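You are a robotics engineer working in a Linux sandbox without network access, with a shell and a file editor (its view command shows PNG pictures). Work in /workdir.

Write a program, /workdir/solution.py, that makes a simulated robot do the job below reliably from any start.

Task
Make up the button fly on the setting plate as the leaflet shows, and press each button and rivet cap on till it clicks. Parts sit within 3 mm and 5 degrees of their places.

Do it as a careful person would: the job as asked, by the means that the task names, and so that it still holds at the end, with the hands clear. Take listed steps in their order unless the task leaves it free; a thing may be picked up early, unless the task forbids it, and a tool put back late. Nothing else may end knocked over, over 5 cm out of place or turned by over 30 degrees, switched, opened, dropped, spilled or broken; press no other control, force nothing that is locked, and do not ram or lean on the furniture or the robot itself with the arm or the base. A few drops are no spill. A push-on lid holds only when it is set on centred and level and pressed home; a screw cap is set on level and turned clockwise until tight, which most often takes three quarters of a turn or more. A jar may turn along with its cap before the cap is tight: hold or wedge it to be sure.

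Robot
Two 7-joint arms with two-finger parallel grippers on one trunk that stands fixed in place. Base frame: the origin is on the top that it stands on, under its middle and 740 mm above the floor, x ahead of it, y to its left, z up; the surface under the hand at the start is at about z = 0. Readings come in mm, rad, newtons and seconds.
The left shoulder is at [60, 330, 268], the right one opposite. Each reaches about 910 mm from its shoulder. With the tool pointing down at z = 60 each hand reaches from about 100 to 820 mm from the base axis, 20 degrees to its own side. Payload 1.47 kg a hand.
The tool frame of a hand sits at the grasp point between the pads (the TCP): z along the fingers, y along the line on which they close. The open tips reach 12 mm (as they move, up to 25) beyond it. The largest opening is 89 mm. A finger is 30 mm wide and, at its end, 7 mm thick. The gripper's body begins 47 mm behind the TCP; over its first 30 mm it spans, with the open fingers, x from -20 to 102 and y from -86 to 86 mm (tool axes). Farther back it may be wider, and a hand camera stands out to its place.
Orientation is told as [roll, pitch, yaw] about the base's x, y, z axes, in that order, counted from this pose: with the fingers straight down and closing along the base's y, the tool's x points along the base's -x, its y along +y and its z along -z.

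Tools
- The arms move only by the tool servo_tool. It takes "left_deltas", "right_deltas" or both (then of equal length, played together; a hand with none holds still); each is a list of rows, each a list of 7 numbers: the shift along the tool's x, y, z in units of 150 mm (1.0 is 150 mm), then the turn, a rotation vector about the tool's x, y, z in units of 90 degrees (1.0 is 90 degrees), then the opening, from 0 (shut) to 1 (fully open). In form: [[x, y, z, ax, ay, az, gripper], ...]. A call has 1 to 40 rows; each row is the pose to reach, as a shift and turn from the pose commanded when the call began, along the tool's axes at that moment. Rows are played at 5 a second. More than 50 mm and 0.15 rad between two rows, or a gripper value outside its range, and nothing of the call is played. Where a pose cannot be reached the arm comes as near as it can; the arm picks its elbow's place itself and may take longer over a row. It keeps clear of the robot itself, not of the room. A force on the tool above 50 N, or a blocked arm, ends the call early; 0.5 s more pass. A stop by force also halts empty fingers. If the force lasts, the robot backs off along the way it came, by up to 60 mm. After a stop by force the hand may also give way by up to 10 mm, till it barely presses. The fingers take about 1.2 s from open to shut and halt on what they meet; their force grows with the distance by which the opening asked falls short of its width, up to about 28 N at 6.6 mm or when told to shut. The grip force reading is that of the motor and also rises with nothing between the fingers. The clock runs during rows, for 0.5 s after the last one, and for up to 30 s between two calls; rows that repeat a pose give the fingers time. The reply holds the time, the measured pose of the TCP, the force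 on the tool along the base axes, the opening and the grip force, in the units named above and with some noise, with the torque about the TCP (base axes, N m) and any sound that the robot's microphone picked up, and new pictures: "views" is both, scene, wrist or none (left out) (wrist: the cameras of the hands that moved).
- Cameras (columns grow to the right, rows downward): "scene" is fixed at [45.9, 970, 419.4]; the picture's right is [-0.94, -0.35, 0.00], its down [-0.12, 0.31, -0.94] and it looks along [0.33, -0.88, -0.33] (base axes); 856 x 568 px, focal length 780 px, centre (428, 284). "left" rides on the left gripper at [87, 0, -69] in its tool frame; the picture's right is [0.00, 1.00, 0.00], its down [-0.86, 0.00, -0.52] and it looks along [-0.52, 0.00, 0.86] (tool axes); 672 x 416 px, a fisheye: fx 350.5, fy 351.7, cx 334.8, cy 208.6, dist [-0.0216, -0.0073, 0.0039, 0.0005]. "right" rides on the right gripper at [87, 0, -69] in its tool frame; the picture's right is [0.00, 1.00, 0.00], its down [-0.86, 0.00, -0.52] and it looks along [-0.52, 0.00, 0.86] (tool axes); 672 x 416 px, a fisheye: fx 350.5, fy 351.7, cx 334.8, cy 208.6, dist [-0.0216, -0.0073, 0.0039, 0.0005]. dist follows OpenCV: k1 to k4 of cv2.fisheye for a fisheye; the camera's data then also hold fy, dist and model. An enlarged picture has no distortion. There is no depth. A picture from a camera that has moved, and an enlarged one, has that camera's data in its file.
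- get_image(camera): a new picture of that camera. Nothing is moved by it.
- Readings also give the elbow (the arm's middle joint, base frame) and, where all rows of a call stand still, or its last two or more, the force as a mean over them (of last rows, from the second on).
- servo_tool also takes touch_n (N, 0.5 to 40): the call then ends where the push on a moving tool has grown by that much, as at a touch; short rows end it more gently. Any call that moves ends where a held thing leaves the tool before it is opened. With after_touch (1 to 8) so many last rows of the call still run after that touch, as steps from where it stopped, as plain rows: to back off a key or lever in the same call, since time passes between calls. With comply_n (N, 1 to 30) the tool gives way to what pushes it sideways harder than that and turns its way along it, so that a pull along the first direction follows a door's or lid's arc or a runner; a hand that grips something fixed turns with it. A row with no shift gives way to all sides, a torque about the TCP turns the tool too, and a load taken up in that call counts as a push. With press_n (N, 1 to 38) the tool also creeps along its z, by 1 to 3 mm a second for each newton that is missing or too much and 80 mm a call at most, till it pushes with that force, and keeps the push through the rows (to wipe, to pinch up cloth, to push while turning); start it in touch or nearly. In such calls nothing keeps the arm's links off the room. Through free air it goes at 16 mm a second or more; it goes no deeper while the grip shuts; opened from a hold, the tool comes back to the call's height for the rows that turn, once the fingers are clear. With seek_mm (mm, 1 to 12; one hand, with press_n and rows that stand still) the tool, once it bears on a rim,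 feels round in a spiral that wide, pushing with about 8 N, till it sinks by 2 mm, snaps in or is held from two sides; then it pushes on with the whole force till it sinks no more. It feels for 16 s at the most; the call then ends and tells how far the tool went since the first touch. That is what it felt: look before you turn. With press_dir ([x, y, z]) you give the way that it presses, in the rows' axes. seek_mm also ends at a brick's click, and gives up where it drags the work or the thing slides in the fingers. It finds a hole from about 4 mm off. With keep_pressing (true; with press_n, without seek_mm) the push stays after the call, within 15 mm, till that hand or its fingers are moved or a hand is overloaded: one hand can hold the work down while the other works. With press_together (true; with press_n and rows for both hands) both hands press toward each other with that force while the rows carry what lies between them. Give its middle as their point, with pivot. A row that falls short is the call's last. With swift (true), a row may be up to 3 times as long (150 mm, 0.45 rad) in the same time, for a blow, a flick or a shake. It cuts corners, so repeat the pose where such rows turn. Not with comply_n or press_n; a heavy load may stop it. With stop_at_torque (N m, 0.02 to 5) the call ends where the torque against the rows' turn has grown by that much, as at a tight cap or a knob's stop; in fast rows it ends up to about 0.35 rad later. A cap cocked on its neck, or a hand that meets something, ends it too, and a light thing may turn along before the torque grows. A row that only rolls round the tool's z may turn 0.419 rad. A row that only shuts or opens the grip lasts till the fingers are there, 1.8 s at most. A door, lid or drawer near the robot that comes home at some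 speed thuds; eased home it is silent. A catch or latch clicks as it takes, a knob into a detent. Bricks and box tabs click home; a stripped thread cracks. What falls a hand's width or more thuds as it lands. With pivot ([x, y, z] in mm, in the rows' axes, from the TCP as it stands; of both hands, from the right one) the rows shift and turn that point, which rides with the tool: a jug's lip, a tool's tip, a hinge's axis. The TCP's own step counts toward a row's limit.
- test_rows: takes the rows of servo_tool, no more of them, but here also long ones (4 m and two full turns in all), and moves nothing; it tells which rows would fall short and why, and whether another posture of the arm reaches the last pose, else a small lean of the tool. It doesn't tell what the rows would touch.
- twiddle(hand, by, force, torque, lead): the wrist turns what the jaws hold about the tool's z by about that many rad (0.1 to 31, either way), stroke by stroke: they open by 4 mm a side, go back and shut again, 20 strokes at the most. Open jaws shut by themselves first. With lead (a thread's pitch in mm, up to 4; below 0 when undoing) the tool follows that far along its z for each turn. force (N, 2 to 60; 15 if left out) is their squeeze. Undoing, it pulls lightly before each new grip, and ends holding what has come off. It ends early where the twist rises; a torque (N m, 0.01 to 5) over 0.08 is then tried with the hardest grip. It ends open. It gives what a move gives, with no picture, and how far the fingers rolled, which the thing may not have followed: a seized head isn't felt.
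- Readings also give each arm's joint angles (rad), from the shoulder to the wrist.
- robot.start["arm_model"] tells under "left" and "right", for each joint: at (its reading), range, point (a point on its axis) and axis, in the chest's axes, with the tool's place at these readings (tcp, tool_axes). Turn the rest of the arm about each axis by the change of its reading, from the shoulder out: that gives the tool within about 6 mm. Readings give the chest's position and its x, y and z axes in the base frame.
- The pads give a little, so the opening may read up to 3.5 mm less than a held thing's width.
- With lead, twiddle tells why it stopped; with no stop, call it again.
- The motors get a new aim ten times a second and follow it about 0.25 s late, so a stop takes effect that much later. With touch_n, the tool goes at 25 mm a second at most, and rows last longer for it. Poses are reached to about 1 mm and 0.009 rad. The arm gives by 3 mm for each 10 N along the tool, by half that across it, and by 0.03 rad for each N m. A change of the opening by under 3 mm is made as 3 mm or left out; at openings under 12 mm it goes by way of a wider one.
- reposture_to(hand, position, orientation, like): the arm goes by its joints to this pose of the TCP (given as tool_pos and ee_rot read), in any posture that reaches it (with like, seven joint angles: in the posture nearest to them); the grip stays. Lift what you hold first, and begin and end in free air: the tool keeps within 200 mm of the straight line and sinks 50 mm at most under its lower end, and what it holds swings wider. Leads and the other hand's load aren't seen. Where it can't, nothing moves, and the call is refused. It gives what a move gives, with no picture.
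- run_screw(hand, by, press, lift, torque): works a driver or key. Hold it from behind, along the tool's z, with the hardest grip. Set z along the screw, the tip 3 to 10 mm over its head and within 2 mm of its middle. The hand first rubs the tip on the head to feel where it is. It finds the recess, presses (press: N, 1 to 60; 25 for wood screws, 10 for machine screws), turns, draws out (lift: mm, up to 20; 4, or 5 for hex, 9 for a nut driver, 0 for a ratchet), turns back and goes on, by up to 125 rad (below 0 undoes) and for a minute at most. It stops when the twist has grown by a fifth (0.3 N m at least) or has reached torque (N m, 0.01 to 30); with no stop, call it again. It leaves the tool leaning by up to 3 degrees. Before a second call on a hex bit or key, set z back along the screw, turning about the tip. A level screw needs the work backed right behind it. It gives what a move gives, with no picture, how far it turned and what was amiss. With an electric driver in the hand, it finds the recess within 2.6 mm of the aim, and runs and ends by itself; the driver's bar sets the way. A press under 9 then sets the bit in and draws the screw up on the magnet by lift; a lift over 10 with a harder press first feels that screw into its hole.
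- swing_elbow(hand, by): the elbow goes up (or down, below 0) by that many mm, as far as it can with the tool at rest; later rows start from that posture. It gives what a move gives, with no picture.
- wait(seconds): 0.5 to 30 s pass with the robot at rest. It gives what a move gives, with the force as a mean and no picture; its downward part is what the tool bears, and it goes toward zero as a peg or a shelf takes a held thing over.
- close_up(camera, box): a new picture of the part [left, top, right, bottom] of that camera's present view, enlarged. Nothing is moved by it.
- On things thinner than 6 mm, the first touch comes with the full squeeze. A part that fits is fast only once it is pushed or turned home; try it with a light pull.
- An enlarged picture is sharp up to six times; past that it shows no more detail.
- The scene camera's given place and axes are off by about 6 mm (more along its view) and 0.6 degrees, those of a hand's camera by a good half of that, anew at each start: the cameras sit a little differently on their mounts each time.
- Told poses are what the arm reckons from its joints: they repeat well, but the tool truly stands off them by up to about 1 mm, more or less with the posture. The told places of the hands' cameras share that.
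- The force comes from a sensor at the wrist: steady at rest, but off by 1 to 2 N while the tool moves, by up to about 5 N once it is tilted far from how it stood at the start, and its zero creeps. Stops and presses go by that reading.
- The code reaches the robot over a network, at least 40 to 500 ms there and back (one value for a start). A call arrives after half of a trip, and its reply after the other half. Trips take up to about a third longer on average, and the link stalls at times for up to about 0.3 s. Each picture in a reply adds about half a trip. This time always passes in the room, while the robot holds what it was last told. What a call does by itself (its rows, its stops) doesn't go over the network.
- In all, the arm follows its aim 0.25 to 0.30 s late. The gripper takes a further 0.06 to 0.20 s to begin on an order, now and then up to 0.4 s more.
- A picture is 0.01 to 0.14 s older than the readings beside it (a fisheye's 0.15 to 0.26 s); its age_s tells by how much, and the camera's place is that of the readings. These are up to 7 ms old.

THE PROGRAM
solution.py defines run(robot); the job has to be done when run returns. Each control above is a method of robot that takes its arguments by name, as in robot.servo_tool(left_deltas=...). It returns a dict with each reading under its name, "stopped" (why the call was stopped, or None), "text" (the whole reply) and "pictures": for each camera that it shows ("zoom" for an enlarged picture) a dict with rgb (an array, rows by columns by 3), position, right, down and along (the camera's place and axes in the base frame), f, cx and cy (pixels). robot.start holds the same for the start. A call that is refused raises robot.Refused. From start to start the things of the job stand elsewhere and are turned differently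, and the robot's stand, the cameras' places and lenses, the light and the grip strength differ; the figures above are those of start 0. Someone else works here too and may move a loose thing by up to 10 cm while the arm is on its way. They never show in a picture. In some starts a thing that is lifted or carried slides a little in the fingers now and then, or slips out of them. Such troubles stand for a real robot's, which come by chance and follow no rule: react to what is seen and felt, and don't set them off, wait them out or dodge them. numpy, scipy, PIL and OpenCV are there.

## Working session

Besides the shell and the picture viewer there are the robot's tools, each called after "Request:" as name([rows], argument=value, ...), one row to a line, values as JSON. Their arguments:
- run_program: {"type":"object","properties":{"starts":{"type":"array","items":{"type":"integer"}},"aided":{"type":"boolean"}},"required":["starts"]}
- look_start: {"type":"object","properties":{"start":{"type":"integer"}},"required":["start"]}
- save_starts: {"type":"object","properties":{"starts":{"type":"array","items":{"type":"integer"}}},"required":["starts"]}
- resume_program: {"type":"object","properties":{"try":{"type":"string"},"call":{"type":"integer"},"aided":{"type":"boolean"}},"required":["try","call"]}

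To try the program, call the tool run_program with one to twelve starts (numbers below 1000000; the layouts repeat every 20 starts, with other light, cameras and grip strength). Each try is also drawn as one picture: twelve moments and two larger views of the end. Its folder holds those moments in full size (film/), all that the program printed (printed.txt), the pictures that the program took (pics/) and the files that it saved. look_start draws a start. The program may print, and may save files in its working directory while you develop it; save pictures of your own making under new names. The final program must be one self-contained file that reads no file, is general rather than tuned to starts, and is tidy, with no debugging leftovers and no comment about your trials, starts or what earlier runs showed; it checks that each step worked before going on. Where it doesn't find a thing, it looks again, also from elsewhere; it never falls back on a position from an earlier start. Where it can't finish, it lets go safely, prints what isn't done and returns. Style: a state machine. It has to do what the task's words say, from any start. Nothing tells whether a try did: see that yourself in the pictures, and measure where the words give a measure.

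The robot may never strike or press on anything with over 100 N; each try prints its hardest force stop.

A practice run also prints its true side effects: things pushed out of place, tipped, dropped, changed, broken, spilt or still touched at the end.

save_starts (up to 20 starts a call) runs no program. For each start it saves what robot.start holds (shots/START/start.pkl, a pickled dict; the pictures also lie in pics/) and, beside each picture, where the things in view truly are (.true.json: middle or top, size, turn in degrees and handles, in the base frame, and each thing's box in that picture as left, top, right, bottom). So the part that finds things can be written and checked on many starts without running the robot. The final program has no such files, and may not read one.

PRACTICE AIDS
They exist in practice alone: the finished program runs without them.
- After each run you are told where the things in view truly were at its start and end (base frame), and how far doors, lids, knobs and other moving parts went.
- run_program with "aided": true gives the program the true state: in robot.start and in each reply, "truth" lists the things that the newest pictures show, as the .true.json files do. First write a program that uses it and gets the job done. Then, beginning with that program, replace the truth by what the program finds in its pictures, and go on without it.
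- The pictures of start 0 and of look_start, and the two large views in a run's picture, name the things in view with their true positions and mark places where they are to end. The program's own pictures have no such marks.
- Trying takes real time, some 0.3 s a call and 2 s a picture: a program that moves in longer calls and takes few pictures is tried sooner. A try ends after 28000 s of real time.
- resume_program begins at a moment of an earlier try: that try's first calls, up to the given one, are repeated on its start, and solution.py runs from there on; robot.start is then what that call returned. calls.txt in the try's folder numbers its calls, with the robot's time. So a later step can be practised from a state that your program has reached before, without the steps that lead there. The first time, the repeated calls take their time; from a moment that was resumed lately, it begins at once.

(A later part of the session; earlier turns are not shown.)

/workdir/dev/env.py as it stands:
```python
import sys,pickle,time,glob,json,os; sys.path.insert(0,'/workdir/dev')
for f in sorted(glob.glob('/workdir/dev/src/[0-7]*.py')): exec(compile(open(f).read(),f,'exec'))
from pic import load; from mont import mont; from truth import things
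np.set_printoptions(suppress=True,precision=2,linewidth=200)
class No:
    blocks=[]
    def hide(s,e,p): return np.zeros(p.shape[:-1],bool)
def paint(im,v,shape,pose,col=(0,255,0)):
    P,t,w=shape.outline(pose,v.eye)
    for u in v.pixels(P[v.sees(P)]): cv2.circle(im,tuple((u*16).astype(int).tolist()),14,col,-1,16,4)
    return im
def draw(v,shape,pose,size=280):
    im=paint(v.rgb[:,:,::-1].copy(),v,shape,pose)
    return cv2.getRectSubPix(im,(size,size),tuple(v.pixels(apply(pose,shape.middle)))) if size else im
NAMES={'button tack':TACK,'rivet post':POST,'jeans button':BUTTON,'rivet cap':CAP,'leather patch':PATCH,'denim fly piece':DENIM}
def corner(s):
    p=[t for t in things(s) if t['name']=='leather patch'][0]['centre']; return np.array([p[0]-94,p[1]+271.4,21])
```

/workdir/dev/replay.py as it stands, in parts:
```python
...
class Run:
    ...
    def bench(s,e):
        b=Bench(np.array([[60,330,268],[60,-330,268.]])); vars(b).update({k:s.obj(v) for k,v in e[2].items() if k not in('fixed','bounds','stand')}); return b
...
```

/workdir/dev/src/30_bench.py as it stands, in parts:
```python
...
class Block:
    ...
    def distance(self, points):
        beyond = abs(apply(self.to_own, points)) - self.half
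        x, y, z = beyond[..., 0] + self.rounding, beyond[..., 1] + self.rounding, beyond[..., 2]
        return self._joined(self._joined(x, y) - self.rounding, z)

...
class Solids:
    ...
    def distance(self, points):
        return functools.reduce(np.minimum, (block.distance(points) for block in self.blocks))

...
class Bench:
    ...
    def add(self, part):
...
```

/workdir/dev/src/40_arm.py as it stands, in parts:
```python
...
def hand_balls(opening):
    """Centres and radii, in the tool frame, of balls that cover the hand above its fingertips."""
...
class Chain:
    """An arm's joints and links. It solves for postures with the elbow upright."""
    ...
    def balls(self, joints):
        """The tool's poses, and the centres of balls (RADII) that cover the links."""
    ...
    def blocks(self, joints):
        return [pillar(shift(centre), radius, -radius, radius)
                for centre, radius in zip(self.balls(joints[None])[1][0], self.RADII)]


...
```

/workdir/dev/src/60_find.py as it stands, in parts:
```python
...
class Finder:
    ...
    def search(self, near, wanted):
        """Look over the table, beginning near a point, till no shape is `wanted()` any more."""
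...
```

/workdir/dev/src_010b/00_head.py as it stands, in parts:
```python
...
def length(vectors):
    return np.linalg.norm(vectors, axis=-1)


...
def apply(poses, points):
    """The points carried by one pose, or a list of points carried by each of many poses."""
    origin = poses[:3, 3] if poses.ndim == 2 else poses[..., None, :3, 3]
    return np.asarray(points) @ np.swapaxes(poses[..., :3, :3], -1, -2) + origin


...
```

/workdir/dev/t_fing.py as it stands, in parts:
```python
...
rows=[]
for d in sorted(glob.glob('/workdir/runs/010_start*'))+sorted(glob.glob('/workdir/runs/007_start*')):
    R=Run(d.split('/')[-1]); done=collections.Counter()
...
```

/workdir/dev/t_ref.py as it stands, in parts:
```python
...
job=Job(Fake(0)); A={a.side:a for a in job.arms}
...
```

```bash
cd /workdir/dev; cat > t_press.py <<'EOF'
import re,sys,glob,numpy as np
f=lambda s:np.array([float(x) for x in re.findall(r'-?\d+\.?\d*',s)])
for d in sorted(glob.glob('/workdir/runs/%s'%sys.argv[1])):
    L=open(d+'/log.txt').read().split('\n'); st=''; out=[]; name=None
    for i,l in enumerate(L):
        m=re.match(r'\s*[\d.]+ ([A-Z_]+) real',l)
        if m:
            st=m[1]
            if st=='PRESS': out=[d[-7:],name[2].upper(),name[3][-3:],'yaw%.1f'%a[5],'(%.1f %.1f %.1f)'%tuple(p[:3]-a[:3]-(0,0,2.5))]; ref=a[:3]+(0,0,2.5)
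            elif st=='PRESS_ON_TOP': out.append('TOP'); ref=None
            elif out:
                if out[2] in sys.argv[2]: print(' '.join(out).replace('-0.0','0').replace('0.0','0'))
                out=[]
        if ' held_in ' in l: name=re.search(r'\[v(\d+) (\w)\w+ ([a-z ]+) \[',l)
        if ' aim ' in l:
            a=f(l.split('aim')[1]); p=f(L[i+1].split('[',1)[1])
            if st.startswith('PRESS'):
                if ref is None: ref=a[:3]+(0,0,1.5)
                out.append('%.0fN(%.1f %.1f %.1f)'%(p[8],*(p[:3]-ref)))
        if 'heard' in l and out: out.append('SNAP' if ' aim ' in L[i-1] else 'late-SNAP')
EOF
python t_press.py '012*' cap; python t_press.py '010*' cap; python t_press.py '012_start[25][69]' ton
```

```text
start26 R cap yaw-0.4 (-0.3 0.2 0.9) 3N(0.1 0.8 0.9) 8N(-0.4 0.9 0.6) 16N(-0.1 0.8 -1.1) SNAP 1N(0.4 -0.2 -0.2)
start26 R cap yaw2.8 (-0.2 0.4 1.1) 3N(0.1 0.4 0.8) 8N(-0.2 0.9 0.6) 18N(0.3 1.7 -0.9) SNAP 1N(0 -0.1 -0.3)
start29 L cap yaw1.0 (0.4 -0.1 0.9) 4N(1.4 -0.7 0.6) 11N(0.1 -0.8 0.2) 15N(0 0 -0.8) SNAP 2N(0 0 -0.3)
start29 L cap yaw1.0 (0 0 1.0) 5N(0.7 -0.5 0.5) 9N(0.2 -0.3 0.4) 17N(0.3 -0.6 -0.1) 21N(-0.3 -0.9 -2.2) 3N(0.2 -0.6 -1.3) TOP 1N(0.6 0.1 0.9) 4N(1.7 -0.7 0.6) 11N(0.7 -0.7 0.1) 15N(-0.3 0.4 0) 27N(0 0.5 -1.2) SNAP 2N(0.4 -0.2 -0.2)
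start35 R cap yaw2.6 (0.7 0.5 0.9) 3N(0.5 0.7 0.6) 8N(1.3 1.6 0.7) 17N(1.7 2.3 0) 22N(1.6 1.1 -2.3) 31N(1.9 1.4 -2.6) 1N(0.2 0.5 -1.7) TOP 0N(-0.4 0.7 0.8) 3N(-0.2 0.6 0.5) 7N(0.2 1.7 0.2) 3N(1.9 2.5 1.1)
start35 L cap yaw-2.2 (-0.4 0.2 -2.5) -1N(-0.5 0.6 -4.6) -1N(-0.4 0.4 -6.7) -1N(-0.3 0.4 -6.7) TOP -1N(-0.3 0.1 -1.2)
start40 R cap yaw-0.4 (-0.5 0.3 0.9) 3N(-0.3 0.8 0.7) 7N(0 0.3 0.4) 19N(0.4 1.9 -0.1) 22N(-0.9 1.2 -1.8) 32N(-0.6 0.9 -2.3) SNAP 1N(-0.1 -0.7 -1.9)
start40 R cap yaw-0.4 (-0.2 0.6 0.9) 4N(-0.2 1.1 0.6) 7N(-0.4 0.6 0.4) 17N(0.4 1.1 -1.3) SNAP 2N(-0.6 -0.2 -0.7)
start41 R cap yaw-0.5 (0.1 -0.1 1.2) 4N(0.4 0.6 1.3) 9N(0.6 0.6 0.5) 16N(0.7 0.2 0.2) 23N(0.4 -0.4 -2.2) 2N(0.2 -0.2 -1.3) late-SNAP
start41 R cap yaw-0.4 (-0.1 0.4 1.0) 4N(-0.3 0.5 0.7) 9N(0.5 1.1 0.6) 17N(0.8 1.1 -0.7) SNAP 2N(-0.3 0.3 -0.2)
start43 L cap yaw-2.2 (0.2 -0.5 1.0) 5N(0.1 -0.9 0.7) 10N(1.4 -0.9 0.5) 16N(1.3 -0.5 0.3) 22N(0.8 -0.5 -2.1) SNAP 1N(-0.2 -0.4 -1.4)
start43 R cap yaw-0.3 (0.5 0.8 1.0) 4N(0.6 0.8 0.7) 8N(0.2 1.9 0.7) 17N(1.3 2.4 0) 23N(0.3 1.5 -2.5) 2N(-0.5 -0.2 -1.7) TOP 1N(-0.3 -0.2 1.2) 4N(0.5 0.2 0.7) 8N(-1.0 0.8 0.6) 16N(-1.0 -0.2 0.1) 25N(-0.2 -0.1 -1.1) SNAP 2N(0.3 -0.1 -0.2)
start58 R cap yaw-0.4 (-0.2 0.1 1.1) 4N(0.5 0.8 0.8) 7N(-0.4 0.3 0.7) 17N(-0.2 0.8 0.3) 22N(-0.2 0.7 -2.5) SNAP 2N(-0.4 0.4 -2.1)
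start58 R cap yaw2.7 (0.1 0.5 1.2) 4N(0.3 0.7 0.9) 8N(0.5 0.9 0.7) 17N(0.6 0.8 -0.7) SNAP 1N(0 -0.4 -0.3)
start59 R cap yaw-0.3 (-0.2 0.6 1.0) 4N(-0.1 0.5 0.7) 8N(-0.1 1.5 0.7) 18N(0.6 1.9 -0.1) 21N(0.6 1.1 -2.1) SNAP 1N(-0.8 -0.1 -1.6)
start59 R cap yaw2.8 (-0.3 0.6 1.0) 4N(-0.3 0.5 0.7) 8N(0.3 1.1 0.7) 17N(0.6 2.1 0.3) 24N(-0.4 1.9 -1.7) 29N(-0.4 2.0 -1.7) 37N(-0.5 1.9 -1.8) 40N(-0.3 2.1 -1.9) 44N(-0.5 2.0 -1.9) 2N(-0.4 0.2 -0.8) TOP 1N(0 0 1.1) 4N(0.3 0.4 0.7) 8N(0 0 0.4) 18N(0.3 0.4 -0.1) 23N(0.3 0.1 -0.2) 30N(0.7 0.4 -1.2) SNAP 3N(0.6 -0.3 -0.3)
start22 R cap yaw2.8 (0.5 -0.1 1.0) 3N(0.8 0.4 0.8) 7N(0.2 0.8 0.5) 18N(0.8 0.8 0) 21N(1.1 0.2 -2.0) 31N(1.3 0.3 -2.5) SNAP 1N(0.3 -0.3 -2.1)
start22 R cap yaw2.9 (0.2 0 1.9) 3N(0.4 0.6 1.5) 7N(0.8 0.5 1.2) 16N(-0.2 0.8 -0.2) SNAP 1N(0.1 0.3 0.4)
start26 R cap yaw-0.4 (0 0.2 1.8) 3N(0.2 0 1.5) 8N(0.2 1.7 1.4) 16N(0.1 1.6 0.1) SNAP 1N(0.1 -0.1 0.5)
start26 R cap yaw2.8 (0.2 0.3 1.3) 3N(0.6 0.6 1.0) 7N(0.3 1.3 0.5) 16N(0.8 0.9 -0.6) SNAP 2N(0.1 0.1 -0.2)
start27 R cap yaw-0.4 (0.1 0.6 2.0) 4N(0.2 1.1 1.8) 8N(0.4 0.9 1.5) 16N(1.3 1.2 1.0) 22N(1.3 0.9 -1.0) 32N(1.3 0.9 -1.2) 3N(0.6 -0.7 -0.2) late-SNAP
start27 R cap yaw-0.3 (0.4 0.4 1.1) 4N(0.6 0.9 0.8) 8N(0.4 0.6 0.6) 18N(1.4 1.6 0.3) 20N(1.8 0.4 -2.1) 2N(-0.3 0.1 -1.2) TOP 1N(0.3 -0.2 1.0) 3N(0.6 0.2 0.7) 8N(0.4 0.2 0.3) 17N(1.8 0 0) 24N(1.4 -0.2 -1.3) SNAP 3N(0.6 0 -0.4)
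start30 R cap yaw-0.4 (0.2 -0.2 2.1) 5N(0.5 0.9 2.1) 8N(0.5 0.1 2.1) 18N(0.7 1.1 1.5) 21N(-0.2 0.1 -1.1) 2N(0.1 -0.3 -0.9) TOP 2N(0.4 0.4 1.2) 4N(0.2 0.5 0.9) 8N(1.0 1.7 0.4) 16N(0.8 2.9 0) 24N(0.8 1.4 -0.5) 30N(0.5 0.9 -1.3) SNAP 4N(0.2 0.7 -0.2)
start30 R cap yaw-0.4 (0.3 0.3 2.2) 4N(0.5 0.8 2.1) 8N(0.3 1.0 1.4) 15N(0.5 1.5 0.2) SNAP 2N(0 -0.1 0.9)
start31 R cap yaw-0.4 (0.6 0.4 2.2) 4N(0.4 0.8 1.9) 8N(0.6 0.9 1.6) 18N(1.4 2.5 1.0) 21N(0.7 1.7 -1.4) SNAP 2N(-0.3 0.1 -0.8)
start31 R cap yaw-0.4 (0.2 0.3 1.1) 4N(0.7 0.4 0.8) 8N(0.3 1.3 0.5) 16N(0.7 1.8 -0.8) SNAP 1N(-0.1 0 -0.4)
start33 L cap yaw1.1 (0.1 0.2 1.7) 4N(1.2 0.1 1.1) 8N(0.3 -1.2 1.0) 16N(0.3 0.1 -0.3) SNAP 1N(0 0.1 0.3)
start33 R cap yaw-0.4 (0.6 0.4 0.8) 3N(0.6 1.3 0.7) 8N(0.9 0.8 0.5) 16N(1.5 1.6 -0.1) 22N(1.6 0.7 -2.3) 33N(1.5 0.6 -2.5) 1N(0.6 0.3 -1.4) TOP 1N(0.2 0 1.1) 3N(0.6 1.1 0.5) 7N(0.5 -0.2 0.3) 15N(0.5 0.8 -0.3) 22N(0.3 0.4 -1.6) SNAP 2N(0.4 0.4 -0.7)
start34 R cap yaw-0.4 (-0.4 0.6 1.6) 4N(-0.4 1.0 1.3) 8N(-0.5 1.0 1.1) 19N(-0.2 1.8 0.6) 20N(0.1 0.4 -1.8) 2N(0.3 0.2 -0.9) TOP 1N(-0.2 -0.2 1.1) 4N(0.1 0.5 0.8) 8N(0.1 0.3 0.4) 18N(-0.5 0.6 0.1) 23N(-0.2 -0.2 -1.2) SNAP 3N(-0.1 -0.1 -0.3)
start34 R cap yaw-0.3 (-0.3 0.1 0.9) 4N(0 0.9 0.7) 8N(-0.2 0.5 0.4) 17N(-0.2 0.4 -1.2) SNAP 2N(-0.4 0.1 -0.7)
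start35 R cap yaw-0.5 (0.4 0.4 2.2) 2N(0.6 0.4 1.9) 6N(0.6 2.0 1.5) 17N(2.1 1.7 -0.7) 24N(1.8 0.7 -1.8) 1N(0.2 0.5 -1.0) TOP -0N(0.1 0 1.0) 2N(0.3 -0.2 0.7) 6N(0.9 1.6 0.3) 20N(1.4 2.1 -0.6) 23N(1.1 1.3 -0.4) 32N(0.9 0.8 -1.6) SNAP 1N(0.2 0 -0.4)
start35 R cap yaw-0.4 (0.3 0.3 1.1) 2N(0.5 0.2 0.8) 6N(0.6 1.9 0.5) 18N(1.2 2.2 -1.3) 23N(1.0 1.5 -2.4) 1N(0.3 0.4 -1.7) late-SNAP
start26 R ton yaw-0.4 (0.6 0.2 1.3) 4N(0.7 0.7 1.0) 7N(0.5 0.4 0.8) 17N(0.9 1.6 0.4) 25N(1.0 1.5 -0.5) 29N(0.7 0.9 -2.3) SNAP 1N(0 0.2 -1.8)
start26 R ton yaw-0.4 (0 0.5 1.0) 4N(0.3 1.0 0.7) 7N(0.2 0.9 0.5) 20N(0.2 1.7 -0.1) 25N(0.6 1.4 -1.5) SNAP 1N(0 0.2 -1.2)
start26 R ton yaw-0.4 (0.2 0.1 1.1) 3N(0.4 0.6 0.7) 8N(0.8 1.0 0.4) 14N(0.3 0.4 -0.8) SNAP 1N(0.3 0.2 -0.2)
start26 R ton yaw-0.5 (0.3 0.8 1.2) 3N(0.7 1.3 0.9) 8N(0.1 1.1 0.7) 18N(0.4 1.1 -0.6) SNAP 1N(-0.4 0.5 0.2)
start26 R ton yaw-0.6 (-0.4 -0.2 1.2) 4N(0 0.3 0.8) 8N(-0.1 1.1 0.6) 17N(0.2 0.6 0.3) 24N(0.2 0.3 -0.6) SNAP 1N(-0.2 -0.4 0)
start29 L ton yaw1.1 (0.4 -0.1 1.1) 4N(0.7 0 0.8) 10N(1.2 -0.8 0.3) 14N(0.8 -0.4 -0.8) SNAP 1N(0.2 -0.1 -0.2)
start29 L ton yaw1.1 (1.0 -0.2 1.0) 4N(1.4 -0.5 0.7) 10N(1.2 -1.1 0.5) 17N(1.3 -0.3 0.1) 24N(1.9 -0.6 -0.5) 26N(0.8 0 -1.9) SNAP 1N(0.5 0.1 -1.4)
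start29 L ton yaw0.9 (-0.1 0.1 1.2) 3N(0.2 -0.4 0.9) 10N(1.1 -0.2 0.4) 14N(-0.3 -0.3 -0.7) SNAP 1N(-0.5 -0.2 -0.2)
start29 L ton yaw0.9 (0.3 0.4 0.7) 4N(1.2 0 0.7) 11N(0.3 -1.1 0.3) 16N(0 0.4 -0.6) SNAP 1N(0 0.5 -0.1)
start29 L ton yaw0.7 (0 -0.5 1.2) 4N(0.4 -0.9 0.9) 9N(0.6 -0.8 0.7) 18N(0.3 -1.5 0.6) 26N(0.4 -1.2 0.3) 29N(0.1 -1.1 -0.7) SNAP 1N(-0.9 -0.1 -0.2)
start59 R ton yaw-0.4 (0.3 0.2 1.0) 4N(0.6 0.7 0.7) 7N(0 0.5 0.5) 18N(0.2 0.9 -0.5) SNAP 1N(0.3 -0.3 -0.2)
start59 R ton yaw-0.4 (-0.2 0 1.3) 3N(0.3 0.7 0.9) 7N(0.1 0.8 0.6) 15N(0 0.2 -0.8) SNAP 2N(-0.2 0.3 -0.3)
start59 R ton yaw-0.4 (-0.6 0.7 1.2) 4N(-0.4 0.7 0.9) 9N(0.2 1.3 0.6) 16N(-0.1 1.2 -0.5) SNAP 1N(-0.3 0 -0.1)
start59 R ton yaw-0.4 (0.1 0 1.3) 3N(0.4 0 1.0) 8N(0.7 1.3 0.5) 16N(0.4 0.9 -0.7) SNAP 1N(0.2 -0.5 -0.1)
start59 R ton yaw-0.6 (-0.5 0.2 1.3) 4N(0.3 0.7 1.0) 8N(-0.3 0.8 0.7) 19N(-0.4 1.4 0.3) 24N(-0.4 1.1 -0.7) SNAP 1N(-0.4 -0.3 0)
```

```bash
cd /workdir/runs; grep -n -m1 -B12 -A16 "SETBACK approach no free" 012_start31/log.txt | cut -c1-200; echo; grep -n -m1 -B8 -A4 "SETBACK pick the left hand fell" 012_start40/log.txt | cut -c1-260; echo; grep -h "REFUSED" 012_*/log.txt | cut -c1-150
```

```text
732- 651.1         #406 servo_ left [365.03 141.04  53.04] rot [-0.007, 0.002, -2.187] F [0.0, -0.4, 0.5] w 27.5 
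733- 652.6         #407 servo_ left [364.93 141.04  75.44] rot [-0.005, 0.002, -2.187] F [0.1, -0.4, 0.5] w 27.5 
734- 652.6 TICK_OFF real 1081
735- 652.6 CHOOSE real 1081
736- 652.6      _best_grip [[button[ 517.73 -130.71    6.97]/54 button[ 395.13 -212.21   14.84]/7 button[ 490.76 -214.61   14.3 ]/0]] -> grip(left button[ 395.13 -212.21   14.84]/7 direct=True w=19 co
737- 652.6 APPROACH real 1082
738- 655.3         #408 repost left [ 389.93 -218.56   76.54] rot [-0.04, 0.119, -2.655] F [0.3, -0.5, 0.5] w 27.5  q [ 1.06  0.77  0.01  1.36 -0.15  1.06  1.63] dq 0.01
739- 656.3         #409 servo_ left [ 389.83 -218.16   76.54] rot [-0.04, 0.117, -2.653] F [0.3, -0.2, 0.7] w 27.5 
740- 656.3      identify [[ 395.13 -212.21   14.84] [v39 v129] brass [-0.08 -0.09  0.99]] -> button[ 395.07 -212.48   14.3 ]/0 s=0.92 e=87 (1.7s)
741- 656.3      refit [button[ 395.13 -212.21   14.84]/7 v129] -> True (1.7s)
742- 656.3      _best_grip [[button[ 395.07 -212.48   14.3 ]/0]] -> grip(right button[ 395.07 -212.48   14.3 ]/0 direct=True w=19 cost=5.3 lean=0 inhand=[ 0.    0.   29.39] z[ 0. -0. -1.]) (0.2s)
743- 656.3 APPROACH real 1088
744: 656.3   SETBACK approach no free way for the left arm
745- 656.3 RECOVER real 1088
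746- 659.5         #411 wait right [ 526.1  -303.4   398.44] rot [-0.093, -0.044, -0.838] F [-0.4, 0.3, 0.0] w 0.0 
747- 660.5         #412 wait left [ 389.83 -218.16   76.54] rot [-0.04, 0.117, -2.653] F [0.3, -0.3, 0.9] w 27.5 
748- 660.5 INSPECT real 1091
749- 660.5 SEARCH real 1091
750- 660.5 CHOOSE real 1105
751- 660.5      _best_grip [[button[ 517.73 -130.71    6.97]/54 button[ 490.76 -214.61   14.3 ]/0]] -> grip(right button[ 490.76 -214.61   14.3 ]/0 direct=True w=19 cost=5.3 lean=0 inhand=[-0.    0.  
752- 660.5 APPROACH real 1105
753- 660.5   SETBACK approach no free way for the left arm
754- 660.5 RECOVER real 1105
755- 669.8         #413 wait right [ 526.1  -303.4   398.44] rot [-0.093, -0.044, -0.838] F [-0.2, 0.2, 0.0] w 0.0 
756- 670.9         #414 wait left [ 389.93 -218.16   76.54] rot [-0.04, 0.117, -2.653] F [0.1, -0.3, 0.7] w 27.5 
757- 670.9 INSPECT real 1112
758- 670.9 SEARCH real 1112
759- 670.9 CHOOSE real 1120
760- 670.9      _best_grip [[button[ 517.73 -130.71    6.97]/54]] -> grip(left button[ 517.73 -130.71    6.97]/54 direct=False w=19.0 cost=17.1 lean=9 inhand=[-13.01   0.    28.4 ] z[ 0.707 -0.    -0.

116- 158.5         #94 repost left [ 168.27 -256.34   74.84] rot [0.003, 0.0, -0.255] F [0.7, 0.0, -0.3] w 0.0  q [ 1.34  0.6   0.05  1.67 -0.04  0.88 -1.98] dq 0.05
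117- 160.1         #95 servo_ left [ 167.57 -256.24   74.74] rot [0.002, -0.003, -0.264] F [0.1, -0.1, 0.0] w 13.9 
118- 160.1      identify [[ 159.39 -254.71    6.  ] [v42 v43] steel [0. 0. 1.]] -> tack[ 159.51 -254.12    6.  ]/0 s=0.69 e=17 (2.6s)
119- 160.1      refit [tack[ 159.39 -254.71    6.  ]/0 v43] -> True (2.6s)
120- 160.1      _best_grip [[tack[ 159.51 -254.12    6.  ]/0]] -> grip(left tack[ 159.51 -254.12    6.  ]/0 direct=True w=3 cost=1.4 lean=0 inhand=[ 9.    0.   28.45] z[ 0. -0. -1.]) (0.5s)
121- 160.1 PICK real 257
122- 160.1           aim [ 168.2  -256.45   28.45] [0.0, 0.0, -0.261]
123- 165.4         #97 servo_ left [ 168.67 -256.14   34.94] rot [-0.004, 0.002, -0.263] F [0.4, -0.2, 0.0] w 13.9 
124: 165.4   SETBACK pick the left hand fell short
125- 165.4 RECOVER real 260
126- 166.7         #98 wait right [ 526.7  -302.7   398.64] rot [0.084, 0.062, 2.086] F [-0.3, -0.6, -0.1] w 0.0 
127- 168.0         #99 wait left [ 168.57 -256.14   34.94] rot [-0.004, 0.002, -0.263] F [0.3, -0.1, -0.1] w 13.9 
128- 170.1         #100 servo_ left [ 168.07 -256.54   75.84] rot [-0.005, 0.0, -0.262] F [0.2, -0.4, -0.6] w 13.9 

 609.8         REFUSED left [ 1.04 -0.1   0.07  2.46  0.07  0.81  1.06] [ 1.44  0.2   0.    1.91 -0.17  0.75  0.5 ] [ 154.7  -248.29  222.66] repostur
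 808.5         REFUSED left [ 0.71  0.03 -0.01  2.5  -0.01  0.6  -1.04] [ 1.39  0.9   0.    1.15 -0.    1.1  -2.71] [ 182.42 -336.61   75.06] repostur
1110.0         REFUSED left [ 1.22  0.66 -0.    1.13  0.14  1.16  2.48] [ 1.38  0.83  0.    1.27 -0.    1.04 -0.71] [ 182.73 -321.01   75.06] repostur
1156.5         REFUSED left [ 1.26  0.   -0.36  2.    0.    1.14 -0.98] [ 1.39  0.89  0.    1.16 -0.    1.09 -2.72] [ 182.87 -335.72   75.06] repostur
1338.9         REFUSED left [ 1.01  0.   -0.11  2.   -0.    1.14 -0.71] [ 1.39  0.83  0.    1.27 -0.    1.04 -0.71] [ 181.73 -321.13   75.06] repostur
1385.2         REFUSED left [ 1.25 -0.   -0.35  2.    0.    1.14 -1.85] [ 1.39  0.89  0.    1.16 -0.    1.09 -2.71] [ 182.79 -335.76   75.06] repostur
1419.6         REFUSED right [ 0.15  0.05 -0.05  1.45 -0.09  1.69  0.65] [-0.03 -1.42  0.    2.81 -0.09  1.77 -1.36] [ 172.1  -355.57  255.41] repostu
1723.6         REFUSED left [ 1.27  0.   -0.37  2.    0.    1.14 -1.6 ] [ 1.39  0.89  0.    1.16 -0.    1.09 -2.72] [ 182.89 -335.48   75.06] repostur
2038.9         REFUSED left [ 1.26  0.01 -0.36  2.    0.    1.14 -1.35] [ 1.39  0.9   0.    1.15 -0.    1.1  -2.71] [ 182.74 -336.46   75.06] repostur
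2071.9         REFUSED left [ 0.93  0.01 -0.03  1.99  0.    1.14 -0.8 ] [ 1.39  0.83  0.    1.27 -0.    1.04 -0.8 ] [ 182.66 -321.19   75.06] repostur
 301.0         REFUSED left [1.35 0.69 0.01 1.41 0.05 1.02 1.85] [ 1.38  0.76  0.    1.4  -0.    0.99  1.91] [ 184.16 -302.23   75.16] reposture_to wa
```

```bash
cd /workdir/dev; cat t_ref2.py; echo ----; cat t_plan.py; grep -m1 -B3 "SETBACK study" ../runs/012_start25/log.txt | cut -c1-200
```

```text
exec(open('/workdir/dev/t_ref.py').read().split("def skel")[0])
out=[]
for d,s,q,qo,ok in rows:
    a=A[s]; o=A['left' if s=='right' else 'right']
    tools,links=a.chain.balls(q[None]); c,r=hand_balls(0); hand=apply(tools,c)[0]; links=links[0]
    axis=apply(tools[0],np.outer(np.linspace(-150,20,18),UP))
    res=[]
    for S in (Solids(job.bench.fixed[1:]),Solids(o.chain.blocks(qo))):
        res+=[(S.distance(links[4:])-Chain.RADII[4:]).min(),(S.distance(hand[:-2])-r[:-2]).min(),(S.distance(hand[-2:])-r[-2:]).min(),S.distance(axis[:11]).min(),S.distance(axis[11:]).min()]
    out.append((d,s,q,ok,np.array(res),tools[0][:3,3]))
seen=set()
print('stand: links hand cam axis tip | other arm: same')
for d,s,q,ok,res,p in sorted(out,key=lambda r:r[4].min()):
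    k=(ok,tuple(np.round(q*5)))
    if k in seen or (ok and res.min()>40): continue
    seen.add(k); print(d,s[0],'ok ' if ok else 'REF',res[:5].astype(int),res[5:].astype(int),p.astype(int))
----
exec(open('/workdir/dev/env.py').read())
class Fake:
    class Refused(Exception): pass
    def __init__(s,n): s.start=pickle.load(open(f'/workdir/shots/{n}/start.pkl','rb'))
def swing(arm,goal,joints):
    arm.parked=False; arm.pose=arm.aim=goal; arm.joints=joints; arm.n=getattr(arm,'n',0)+1
Arm.swing=swing; Arm.rest=lambda s:None
def world(n):
    job=Job(Fake(n)); b=job.bench; c=corner(n)
    b.plate=Part(PLATE,shift(c)); b.mat=Part(MAT,shift(c+(-6,-73,-12))); b.leaflet=Part(LEAFLET,shift(c+(168,-85,-19))@turn('y',-LEAFLET_SLOPE))
    for t in things(n):
        sh=NAMES.get(t['name'])
        if sh is DENIM: b.add(Part(sh,shift(c+(78.5,219,6))))
        elif sh is PATCH: b.add(Part(sh,shift(c+(94,-271.4,3))@turn('z',np.pi/2)))
        elif sh:
            p=shift(t['centre'])@turn('z',t['yaw']*DEGREE)@turn('y',t['tilt']*DEGREE)@shift(-sh.middle)
            low=lowest(p,sh.cloud); b.add(Part(sh,raised(p,(9 if low>5 else 0)-low)))
    for a in job.arms: a.width=a.opening=0
    return job
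if __name__=='__main__':
  for n in map(int,sys.argv[1:]):
    job=world(n); P=job.planner; b=job.bench; t0=time.time()
    print('start',n,[a.pose[:3,3].round().tolist() for a in job.arms])
    pt=np.array([320.,80,0])
    a=P.look_at(pt,490,10*DEGREE,arms=job.arms[:1],penalty=lambda eyes,_:(pt[0]-eyes[:,0])/10)
    print('  overview eye',(a.pose@a.mount)[:3,3],[x.n for x in job.arms])
    line=[]
    for seat in job.seats:
        job.seat=seat; t=time.time(); parts=[p for p in b.loose if p.shape is seat.shape]
        if not parts: line.append('none'); continue
        for rep in range(3):
            g=job._best_grip(parts)
            if not g: line.append('NOGRIP %s %s'%(seat.shape.name,[p.middle.round().tolist() for p in parts])); break
            try:
                n0=sum(x.n for x in job.arms); a=g.arm
                P.travel(a,g.hover); a.width=g.width; ih=inverse(g.pose)@g.part.pose; a.load=apply(ih,seat.shape.cloud); b.loose.remove(g.part)
                if g.direct: c,pose,hover=P.fitting(a,seat.shape,b.plate.pose@seat.place,ih,g.width)
                else: c,pose,hover=P.setting_down(a,seat.shape,ih)
                P.travel(a,hover); a.load=np.zeros((0,3))
            except Setback as e: line.append('SETBACK %s %s'%(e,g.part.middle)); a.load=np.zeros((0,3)); break
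            line.append('%s%s%s %.0f/%.0f/%d'%(seat.shape.name[-3:],a.side[0].upper(),'' if g.direct else '*%d>%d'%(tilt_of(g.part.pose)/DEGREE,tilt_of(pose@ih)/DEGREE),g.cost,c,sum(x.n for x in job.arms)-n0))
            if g.direct: g.part.pose=b.plate.pose@seat.place; b.fitted.append(g.part); break
            end=pose@ih; m=apply(end,seat.shape.middle)*(1,1,0); m[2]=b.level_at(m)
            if tilt_of(end)<seat.shape.steady: g.part.pose=shift(m)
            else:
                q=shift(m)@turn('y',{TACK:118,POST:110,BUTTON:53,CAP:90}[seat.shape]*DEGREE); g.part.pose=raised(q,m[2]-lowest(q,seat.shape.cloud))
            b.loose.append(g.part); parts=[g.part]
    print('  ',', '.join(line),' %.0fs'%(time.time()-t0))
 392.8 CHOOSE real 712
 392.8      _best_grip [[tack[  56.39 -220.67    6.  ]/0]] -> grip(left tack[  56.39 -220.67    6.  ]/0 direct=False w=3 cost=20.3 lean=30 inhand=[15.75  0.   27.58] z[-0.5    0.    -0.866]) (1.4s)
 392.8 STUDY real 713
 392.8   SETBACK study no camera can be brought to see that place
```

```bash
cd /workdir/dev; sed -n '1,/def skel/p' t_ref.py; cat > t_ref3.py <<'EOF'
exec(open('/workdir/dev/t_ref.py').read().split("def skel")[0].replace("010_start*","01[02]_start*"))
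out=[]
for d,s,q,qo,ok in rows:
    a=A[s]; o=A['left' if s=='right' else 'right']
    tools,links=a.chain.balls(q[None]); c,r=hand_balls(0); P=np.vstack([links[0],apply(tools,c)[0]]); Rr=np.r_[Chain.RADII,r]
    B=job.bench.stand+o.chain.blocks(qo); names=['pole','foot','box','Rfl','Rbase','Lfl','Lbase']+['o%d'%i for i in range(15)]
    M=np.array([b.distance(P)-Rr for b in B]); M[:,:4]=999
    i,j=np.unravel_index(M.argmin(),M.shape); own=(length(P[12:,None]-P[None,:4])-Rr[12:,None]-Rr[:4]).min()
    out.append((M.min(),d,s,ok,names[i],j,tools[0][:3,3],q,own))
seen=set()
for m,d,s,ok,n,j,p,q,own in sorted(out,key=lambda r:r[0]):
    k=(ok,tuple(np.round(q[:6]*8)))
    if k in seen or (ok and m>36): continue
    seen.add(k); print(d,s[0],'ok ' if ok else 'REF','%.0f'%m,n,j,p.astype(int),'own %.0f'%own)
print(A['right'].chain.limits.T)
EOF
python t_ref3.py
```

```text
exec(open('/workdir/dev/t_plan.py').read().split("if __name__")[0])
import re
f=lambda s:np.array([float(x) for x in re.findall(r'-?\d+\.?\d*',s)])
job=Job(Fake(0)); A={a.side:a for a in job.arms}
rows=[]
for d in sorted(glob.glob('/workdir/runs/01*_start*')):
    last={}
    for l in open(d+'/log.txt'):
        if ' repost ' in l:
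            s=l.split()[3]; q=f(l.split(' q ')[1].split('dq')[0]); last[s]=q; ok=1
        elif 'REFUSED' in l and 'reposture' in l:
            s=l.split()[2]; q=f(l.split('[')[2]); ok=0
        else: continue
        o='left' if s=='right' else 'right'
        if o in last: rows.append((d[-7:],s,q,last[o],ok))
def skel(s,q):
start36 r ok  1 o0 37 [152 286 208] own 396
start28 l REF 3 o0 26 [  43 -236  140] own 374
start25 l REF 3 o0 26 [  33 -225  137] own 381
start25 l ok  4 o0 37 [ 135 -201  212] own 373
start36 l REF 4 Rbase 37 [ 181 -335   75] own 441
start25 l REF 4 o2 30 [  61 -216  251] own 399
start25 l REF 4 o0 28 [  30 -215  134] own 391
start28 r REF 5 o0 37 [157 260 206] own 384
start28 l ok  6 o0 37 [ 125 -207  219] own 372
start36 l REF 6 Rbase 37 [ 186 -323   75] own 436
start28 l ok  6 o0 37 [ 126 -206  216] own 371
start28 l REF 7 o2 29 [  60 -210  247] own 358
start30 l REF 8 o0 26 [ 174 -292  216] own 399
start25 l ok  8 o0 37 [ 139 -210  217] own 392
start25 l ok  8 o4 12 [ 111 -203  216] own 387
start36 l REF 9 o0 12 [ 168 -334   77] own 440
start25 l REF 9 o2 37 [  49 -175  243] own 371
start36 l ok  9 o4 11 [ 176 -333  261] own 432
start29 l ok  9 o4 12 [ 185 -286  240] own 409
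start28 l ok  10 o4 12 [ 106 -203  217] own 394
start36 l ok  10 o4 11 [ 179 -330  262] own 432
start29 l REF 10 Lbase 23 [138 355 245] own 2
start25 l REF 11 o2 29 [  54 -219  262] own 380
start25 l ok  13 o4 12 [ 114 -195  211] own 352
start36 r REF 13 o0 25 [159 306 211] own 404
start36 r REF 13 o4 12 [176 383 208] own 439
start26 l ok  14 pole 7 [  73 -156  106] own 352
start28 l REF 15 Lbase 23 [146 316 247] own 6
start22 l REF 15 pole 7 [ 147 -156  221] own 381
start28 l REF 15 o4 12 [ 173 -323  215] own 415
start25 l ok  16 o4 12 [ 211 -304  226] own 433
start29 l ok  16 o4 12 [ 213 -271  210] own 374
start29 l ok  17 o4 12 [ 191 -270  212] own 396
start34 l ok  17 Rbase 37 [ 218 -233   96] own 405
start25 l ok  17 o4 12 [ 215 -305  230] own 433
start36 l ok  17 o4 12 [ 182 -222  226] own 371
start28 l ok  17 o4 12 [ 158 -134  223] own 331
start29 r ok  17 o4 12 [268 345 245] own 419
start28 l ok  17 pole 8 [ 123 -185  213] own 377
start36 l ok  17 o0 27 [ 164 -342  122] own 432
start29 l ok  17 o4 12 [ 253 -344  214] own 441
start28 l ok  17 o4 12 [ 212 -274  217] own 403
start26 l ok  17 pole 7 [  70 -153   76] own 366
start36 l ok  18 o0 37 [ 193 -303  226] own 427
start28 r ok  18 o4 12 [195 257 217] own 399
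start35 l ok  18 pole 7 [  97 -181   75] own 365
start22 l ok  18 pole 12 [123 -66 217] own 263
start28 l ok  18 o4 12 [ 119 -202  229] own 389
start25 l ok  19 o0 37 [ 185 -264  212] own 398
start29 l ok  19 o4 12 [ 208 -364  210] own 447
start29 l ok  19 o4 12 [ 286 -336  212] own 438
start36 l ok  19 o0 37 [ 203 -312  231] own 434
start29 l REF 19 Lbase 23 [135 281 213] own 6
start25 l ok  20 o4 12 [ 139 -204  228] own 394
start58 l REF 20 Rbase 29 [ 181 -299   71] own 427
start35 l REF 20 Lbase 23 [ 50 231 228] own 5
start28 l ok  20 o4 12 [ 211 -289  213] own 400
start43 l ok  20 pole 7 [  89 -188   75] own 374
start36 l REF 20 pole 4 [107 424 245] own 3
start36 r ok  21 o4 12 [210 341 205] own 420
start40 l ok  21 Rbase 37 [ 160 -244   76] own 399
start36 l ok  21 o0 29 [ 157 -344  138] own 434
start29 l ok  21 pole 12 [ 102 -103  210] own 292
start29 l REF 21 Lbase 25 [143 400 223] own 9
start25 l ok  21 o4 12 [ 136 -202  229] own 393
start58 l ok  21 o0 37 [ 129 -191  213] own 369
start35 l ok  22 o4 12 [ 230 -302  211] own 420
start25 l ok  22 o0 37 [ 141 -211  211] own 394
start43 l ok  22 pole 7 [  73 -213  130] own 342
start36 l ok  22 o4 12 [ 185 -298  230] own 408
start29 r ok  23 o4 12 [251 343 216] own 441
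start28 l ok  23 o0 30 [ 177 -277  112] own 420
start36 l ok  23 o0 29 [ 161 -341  134] own 434
start25 l ok  23 o4 12 [ 124 -204  226] own 360
start36 l ok  23 o4 12 [ 180 -297  229] own 408
start40 l ok  23 o4 12 [ 166 -251  270] own 413
start35 l ok  23 pole 7 [ 111 -177   77] own 364
start58 l ok  23 o0 36 [ 187 -294  109] own 434
start59 l ok  24 pole 11 [  49 -116  136] own 312
start28 l ok  24 o0 29 [ 164 -283  132] own 402
start30 r ok  24 box 37 [173 -82  77] own 208
start58 l ok  24 o0 31 [ 186 -299  103] own 427
start28 l REF 24 o0 26 [ 155 -248  221] own 380
start36 l ok  25 Rbase 28 [ 183 -322   77] own 436
start26 l ok  25 pole 7 [  53 -148  117] own 357
start25 l ok  25 o0 37 [ 125 -200  212] own 369
start35 l ok  25 o4 12 [ 222 -320  206] own 412
start36 r ok  25 Rbase 23 [ 158 -348  254] own 16
start36 r ok  25 Rbase 23 [ 154 -342  253] own 16
start27 l ok  26 pole 37 [116 -94  75] own 319
start28 l ok  26 o4 12 [ 122 -197  225] own 366
start28 r ok  26 o4 12 [174 270 242] own 420
start29 l ok  26 pole 7 [ 146 -215  209] own 378
start28 l ok  26 o0 37 [ 144 -191  214] own 371
start36 l ok  26 o4 12 [ 190 -227  212] own 406
start22 r ok  26 box 23 [149 -25  79] own 251
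start36 r ok  26 Rbase 17 [ 150 -329  256] own 21
start28 l ok  27 o0 37 [ 133 -183  213] own 346
start28 l ok  27 o4 12 [ 134 -207  217] own 394
start40 l ok  27 Rbase 37 [ 173 -258   76] own 406
start43 l ok  27 pole 7 [  97 -215  130] own 335
start22 r ok  27 pole 37 [147 -70 122] own 181
start58 l ok  27 o0 36 [ 192 -290   74] own 423
start36 l ok  28 pole 11 [113 -66 211] own 292
start28 l ok  28 o0 37 [ 132 -182  210] own 346
start31 l ok  28 o0 26 [ 176 -260  210] own 385
start28 l ok  29 pole 8 [  61 -158  226] own 378
start28 l ok  29 o4 12 [ 142 -202  230] own 394
start26 l ok  29 pole 7 [ 114 -164   77] own 357
start28 l ok  29 pole 37 [128   6 211] own 198
start43 l ok  29 o0 37 [ 181 -259  205] own 385
start28 l ok  29 o0 37 [ 163 -243  221] own 377
start30 l ok  30 o0 37 [ 209 -199  107] own 391
start28 l ok  30 o0 37 [ 125 -184  214] own 341
start36 r ok  30 o4 12 [209 258 231] own 392
start35 l ok  30 o4 12 [ 211 -341  209] own 442
start28 l ok  30 pole 7 [ 125 -208  214] own 378
start28 r ok  30 pole 7 [118 152 216] own 328
start27 r ok  31 Lbase 37 [217 231  73] own 400
start29 l ok  31 Lbase 25 [176 321 226] own 20
start28 l ok  31 o0 37 [ 144 -226  214] own 382
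start26 l ok  31 pole 7 [  70 -153   79] own 356
start36 r REF 32 Rbase 23 [ 171 -356  254] own 23
start26 l REF 32 Lbase 37 [159 391 206] own 11
start28 l ok  32 pole 8 [  87 -145  229] own 330
start29 r REF 32 Rbase 37 [ 177 -388  213] own 11
start28 l ok  32 pole 33 [ 68  92 227] own 87
start35 l ok  32 o4 12 [ 190 -288  234] own 425
start27 l ok  33 o0 37 [ 222 -291  208] own 428
start28 l ok  33 o4 12 [ 230 -271  213] own 386
start36 r ok  33 Rbase 25 [ 179 -253  210] own 22
start59 l ok  34 box 23 [140 -65  76] own 285
start35 l ok  34 o4 12 [ 182 -143  215] own 377
start58 l ok  34 o4 12 [ 199 -296  255] own 427
start35 l REF 34 Lbase 37 [171 288 210] own 9
start36 l ok  34 pole 26 [ 66 -88 214] own 293
start26 r ok  34 box 24 [142 -66  77] own 170
start29 l REF 34 Lbase 37 [ 80 225 212] own 5
start28 l ok  34 o0 37 [ 131 -182  211] own 343
start35 r ok  34 pole 25 [ 88  68 210] own 266
start33 l ok  34 o4 12 [ 251 -321  211] own 432
start36 r ok  35 Rbase 24 [ 178 -341  244] own 27
start36 r ok  35 Rbase 24 [ 168 -274  235] own 24
start27 l ok  35 pole 37 [152  -2  75] own 249
start28 l ok  35 o0 37 [ 212 -272  108] own 425
start36 r ok  35 Rbase 23 [ 180 -333  233] own 26
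start27 l ok  35 box 24 [150   7 103] own 234
start35 l ok  35 pole 12 [164  73 209] own 172
start40 l ok  36 box 23 [112 -95  73] own 293
start31 l REF 36 Lbase 37 [172 286 211] own 11
start36 l ok  36 o4 12 [ 268 -309  216] own 436
start33 l REF 37 Lbase 37 [175 362 210] own 14
start28 l REF 38 Lbase 37 [ 85 223 216] own 9
start22 r REF 213 Rbase 4 [438 115  85] own 359
[[-3.05 -2.02 -3.05 -0.05 -3.05 -1.66 -3.05]
 [ 3.05  2.06  3.05  3.16  3.05  3.11  3.05]]
```

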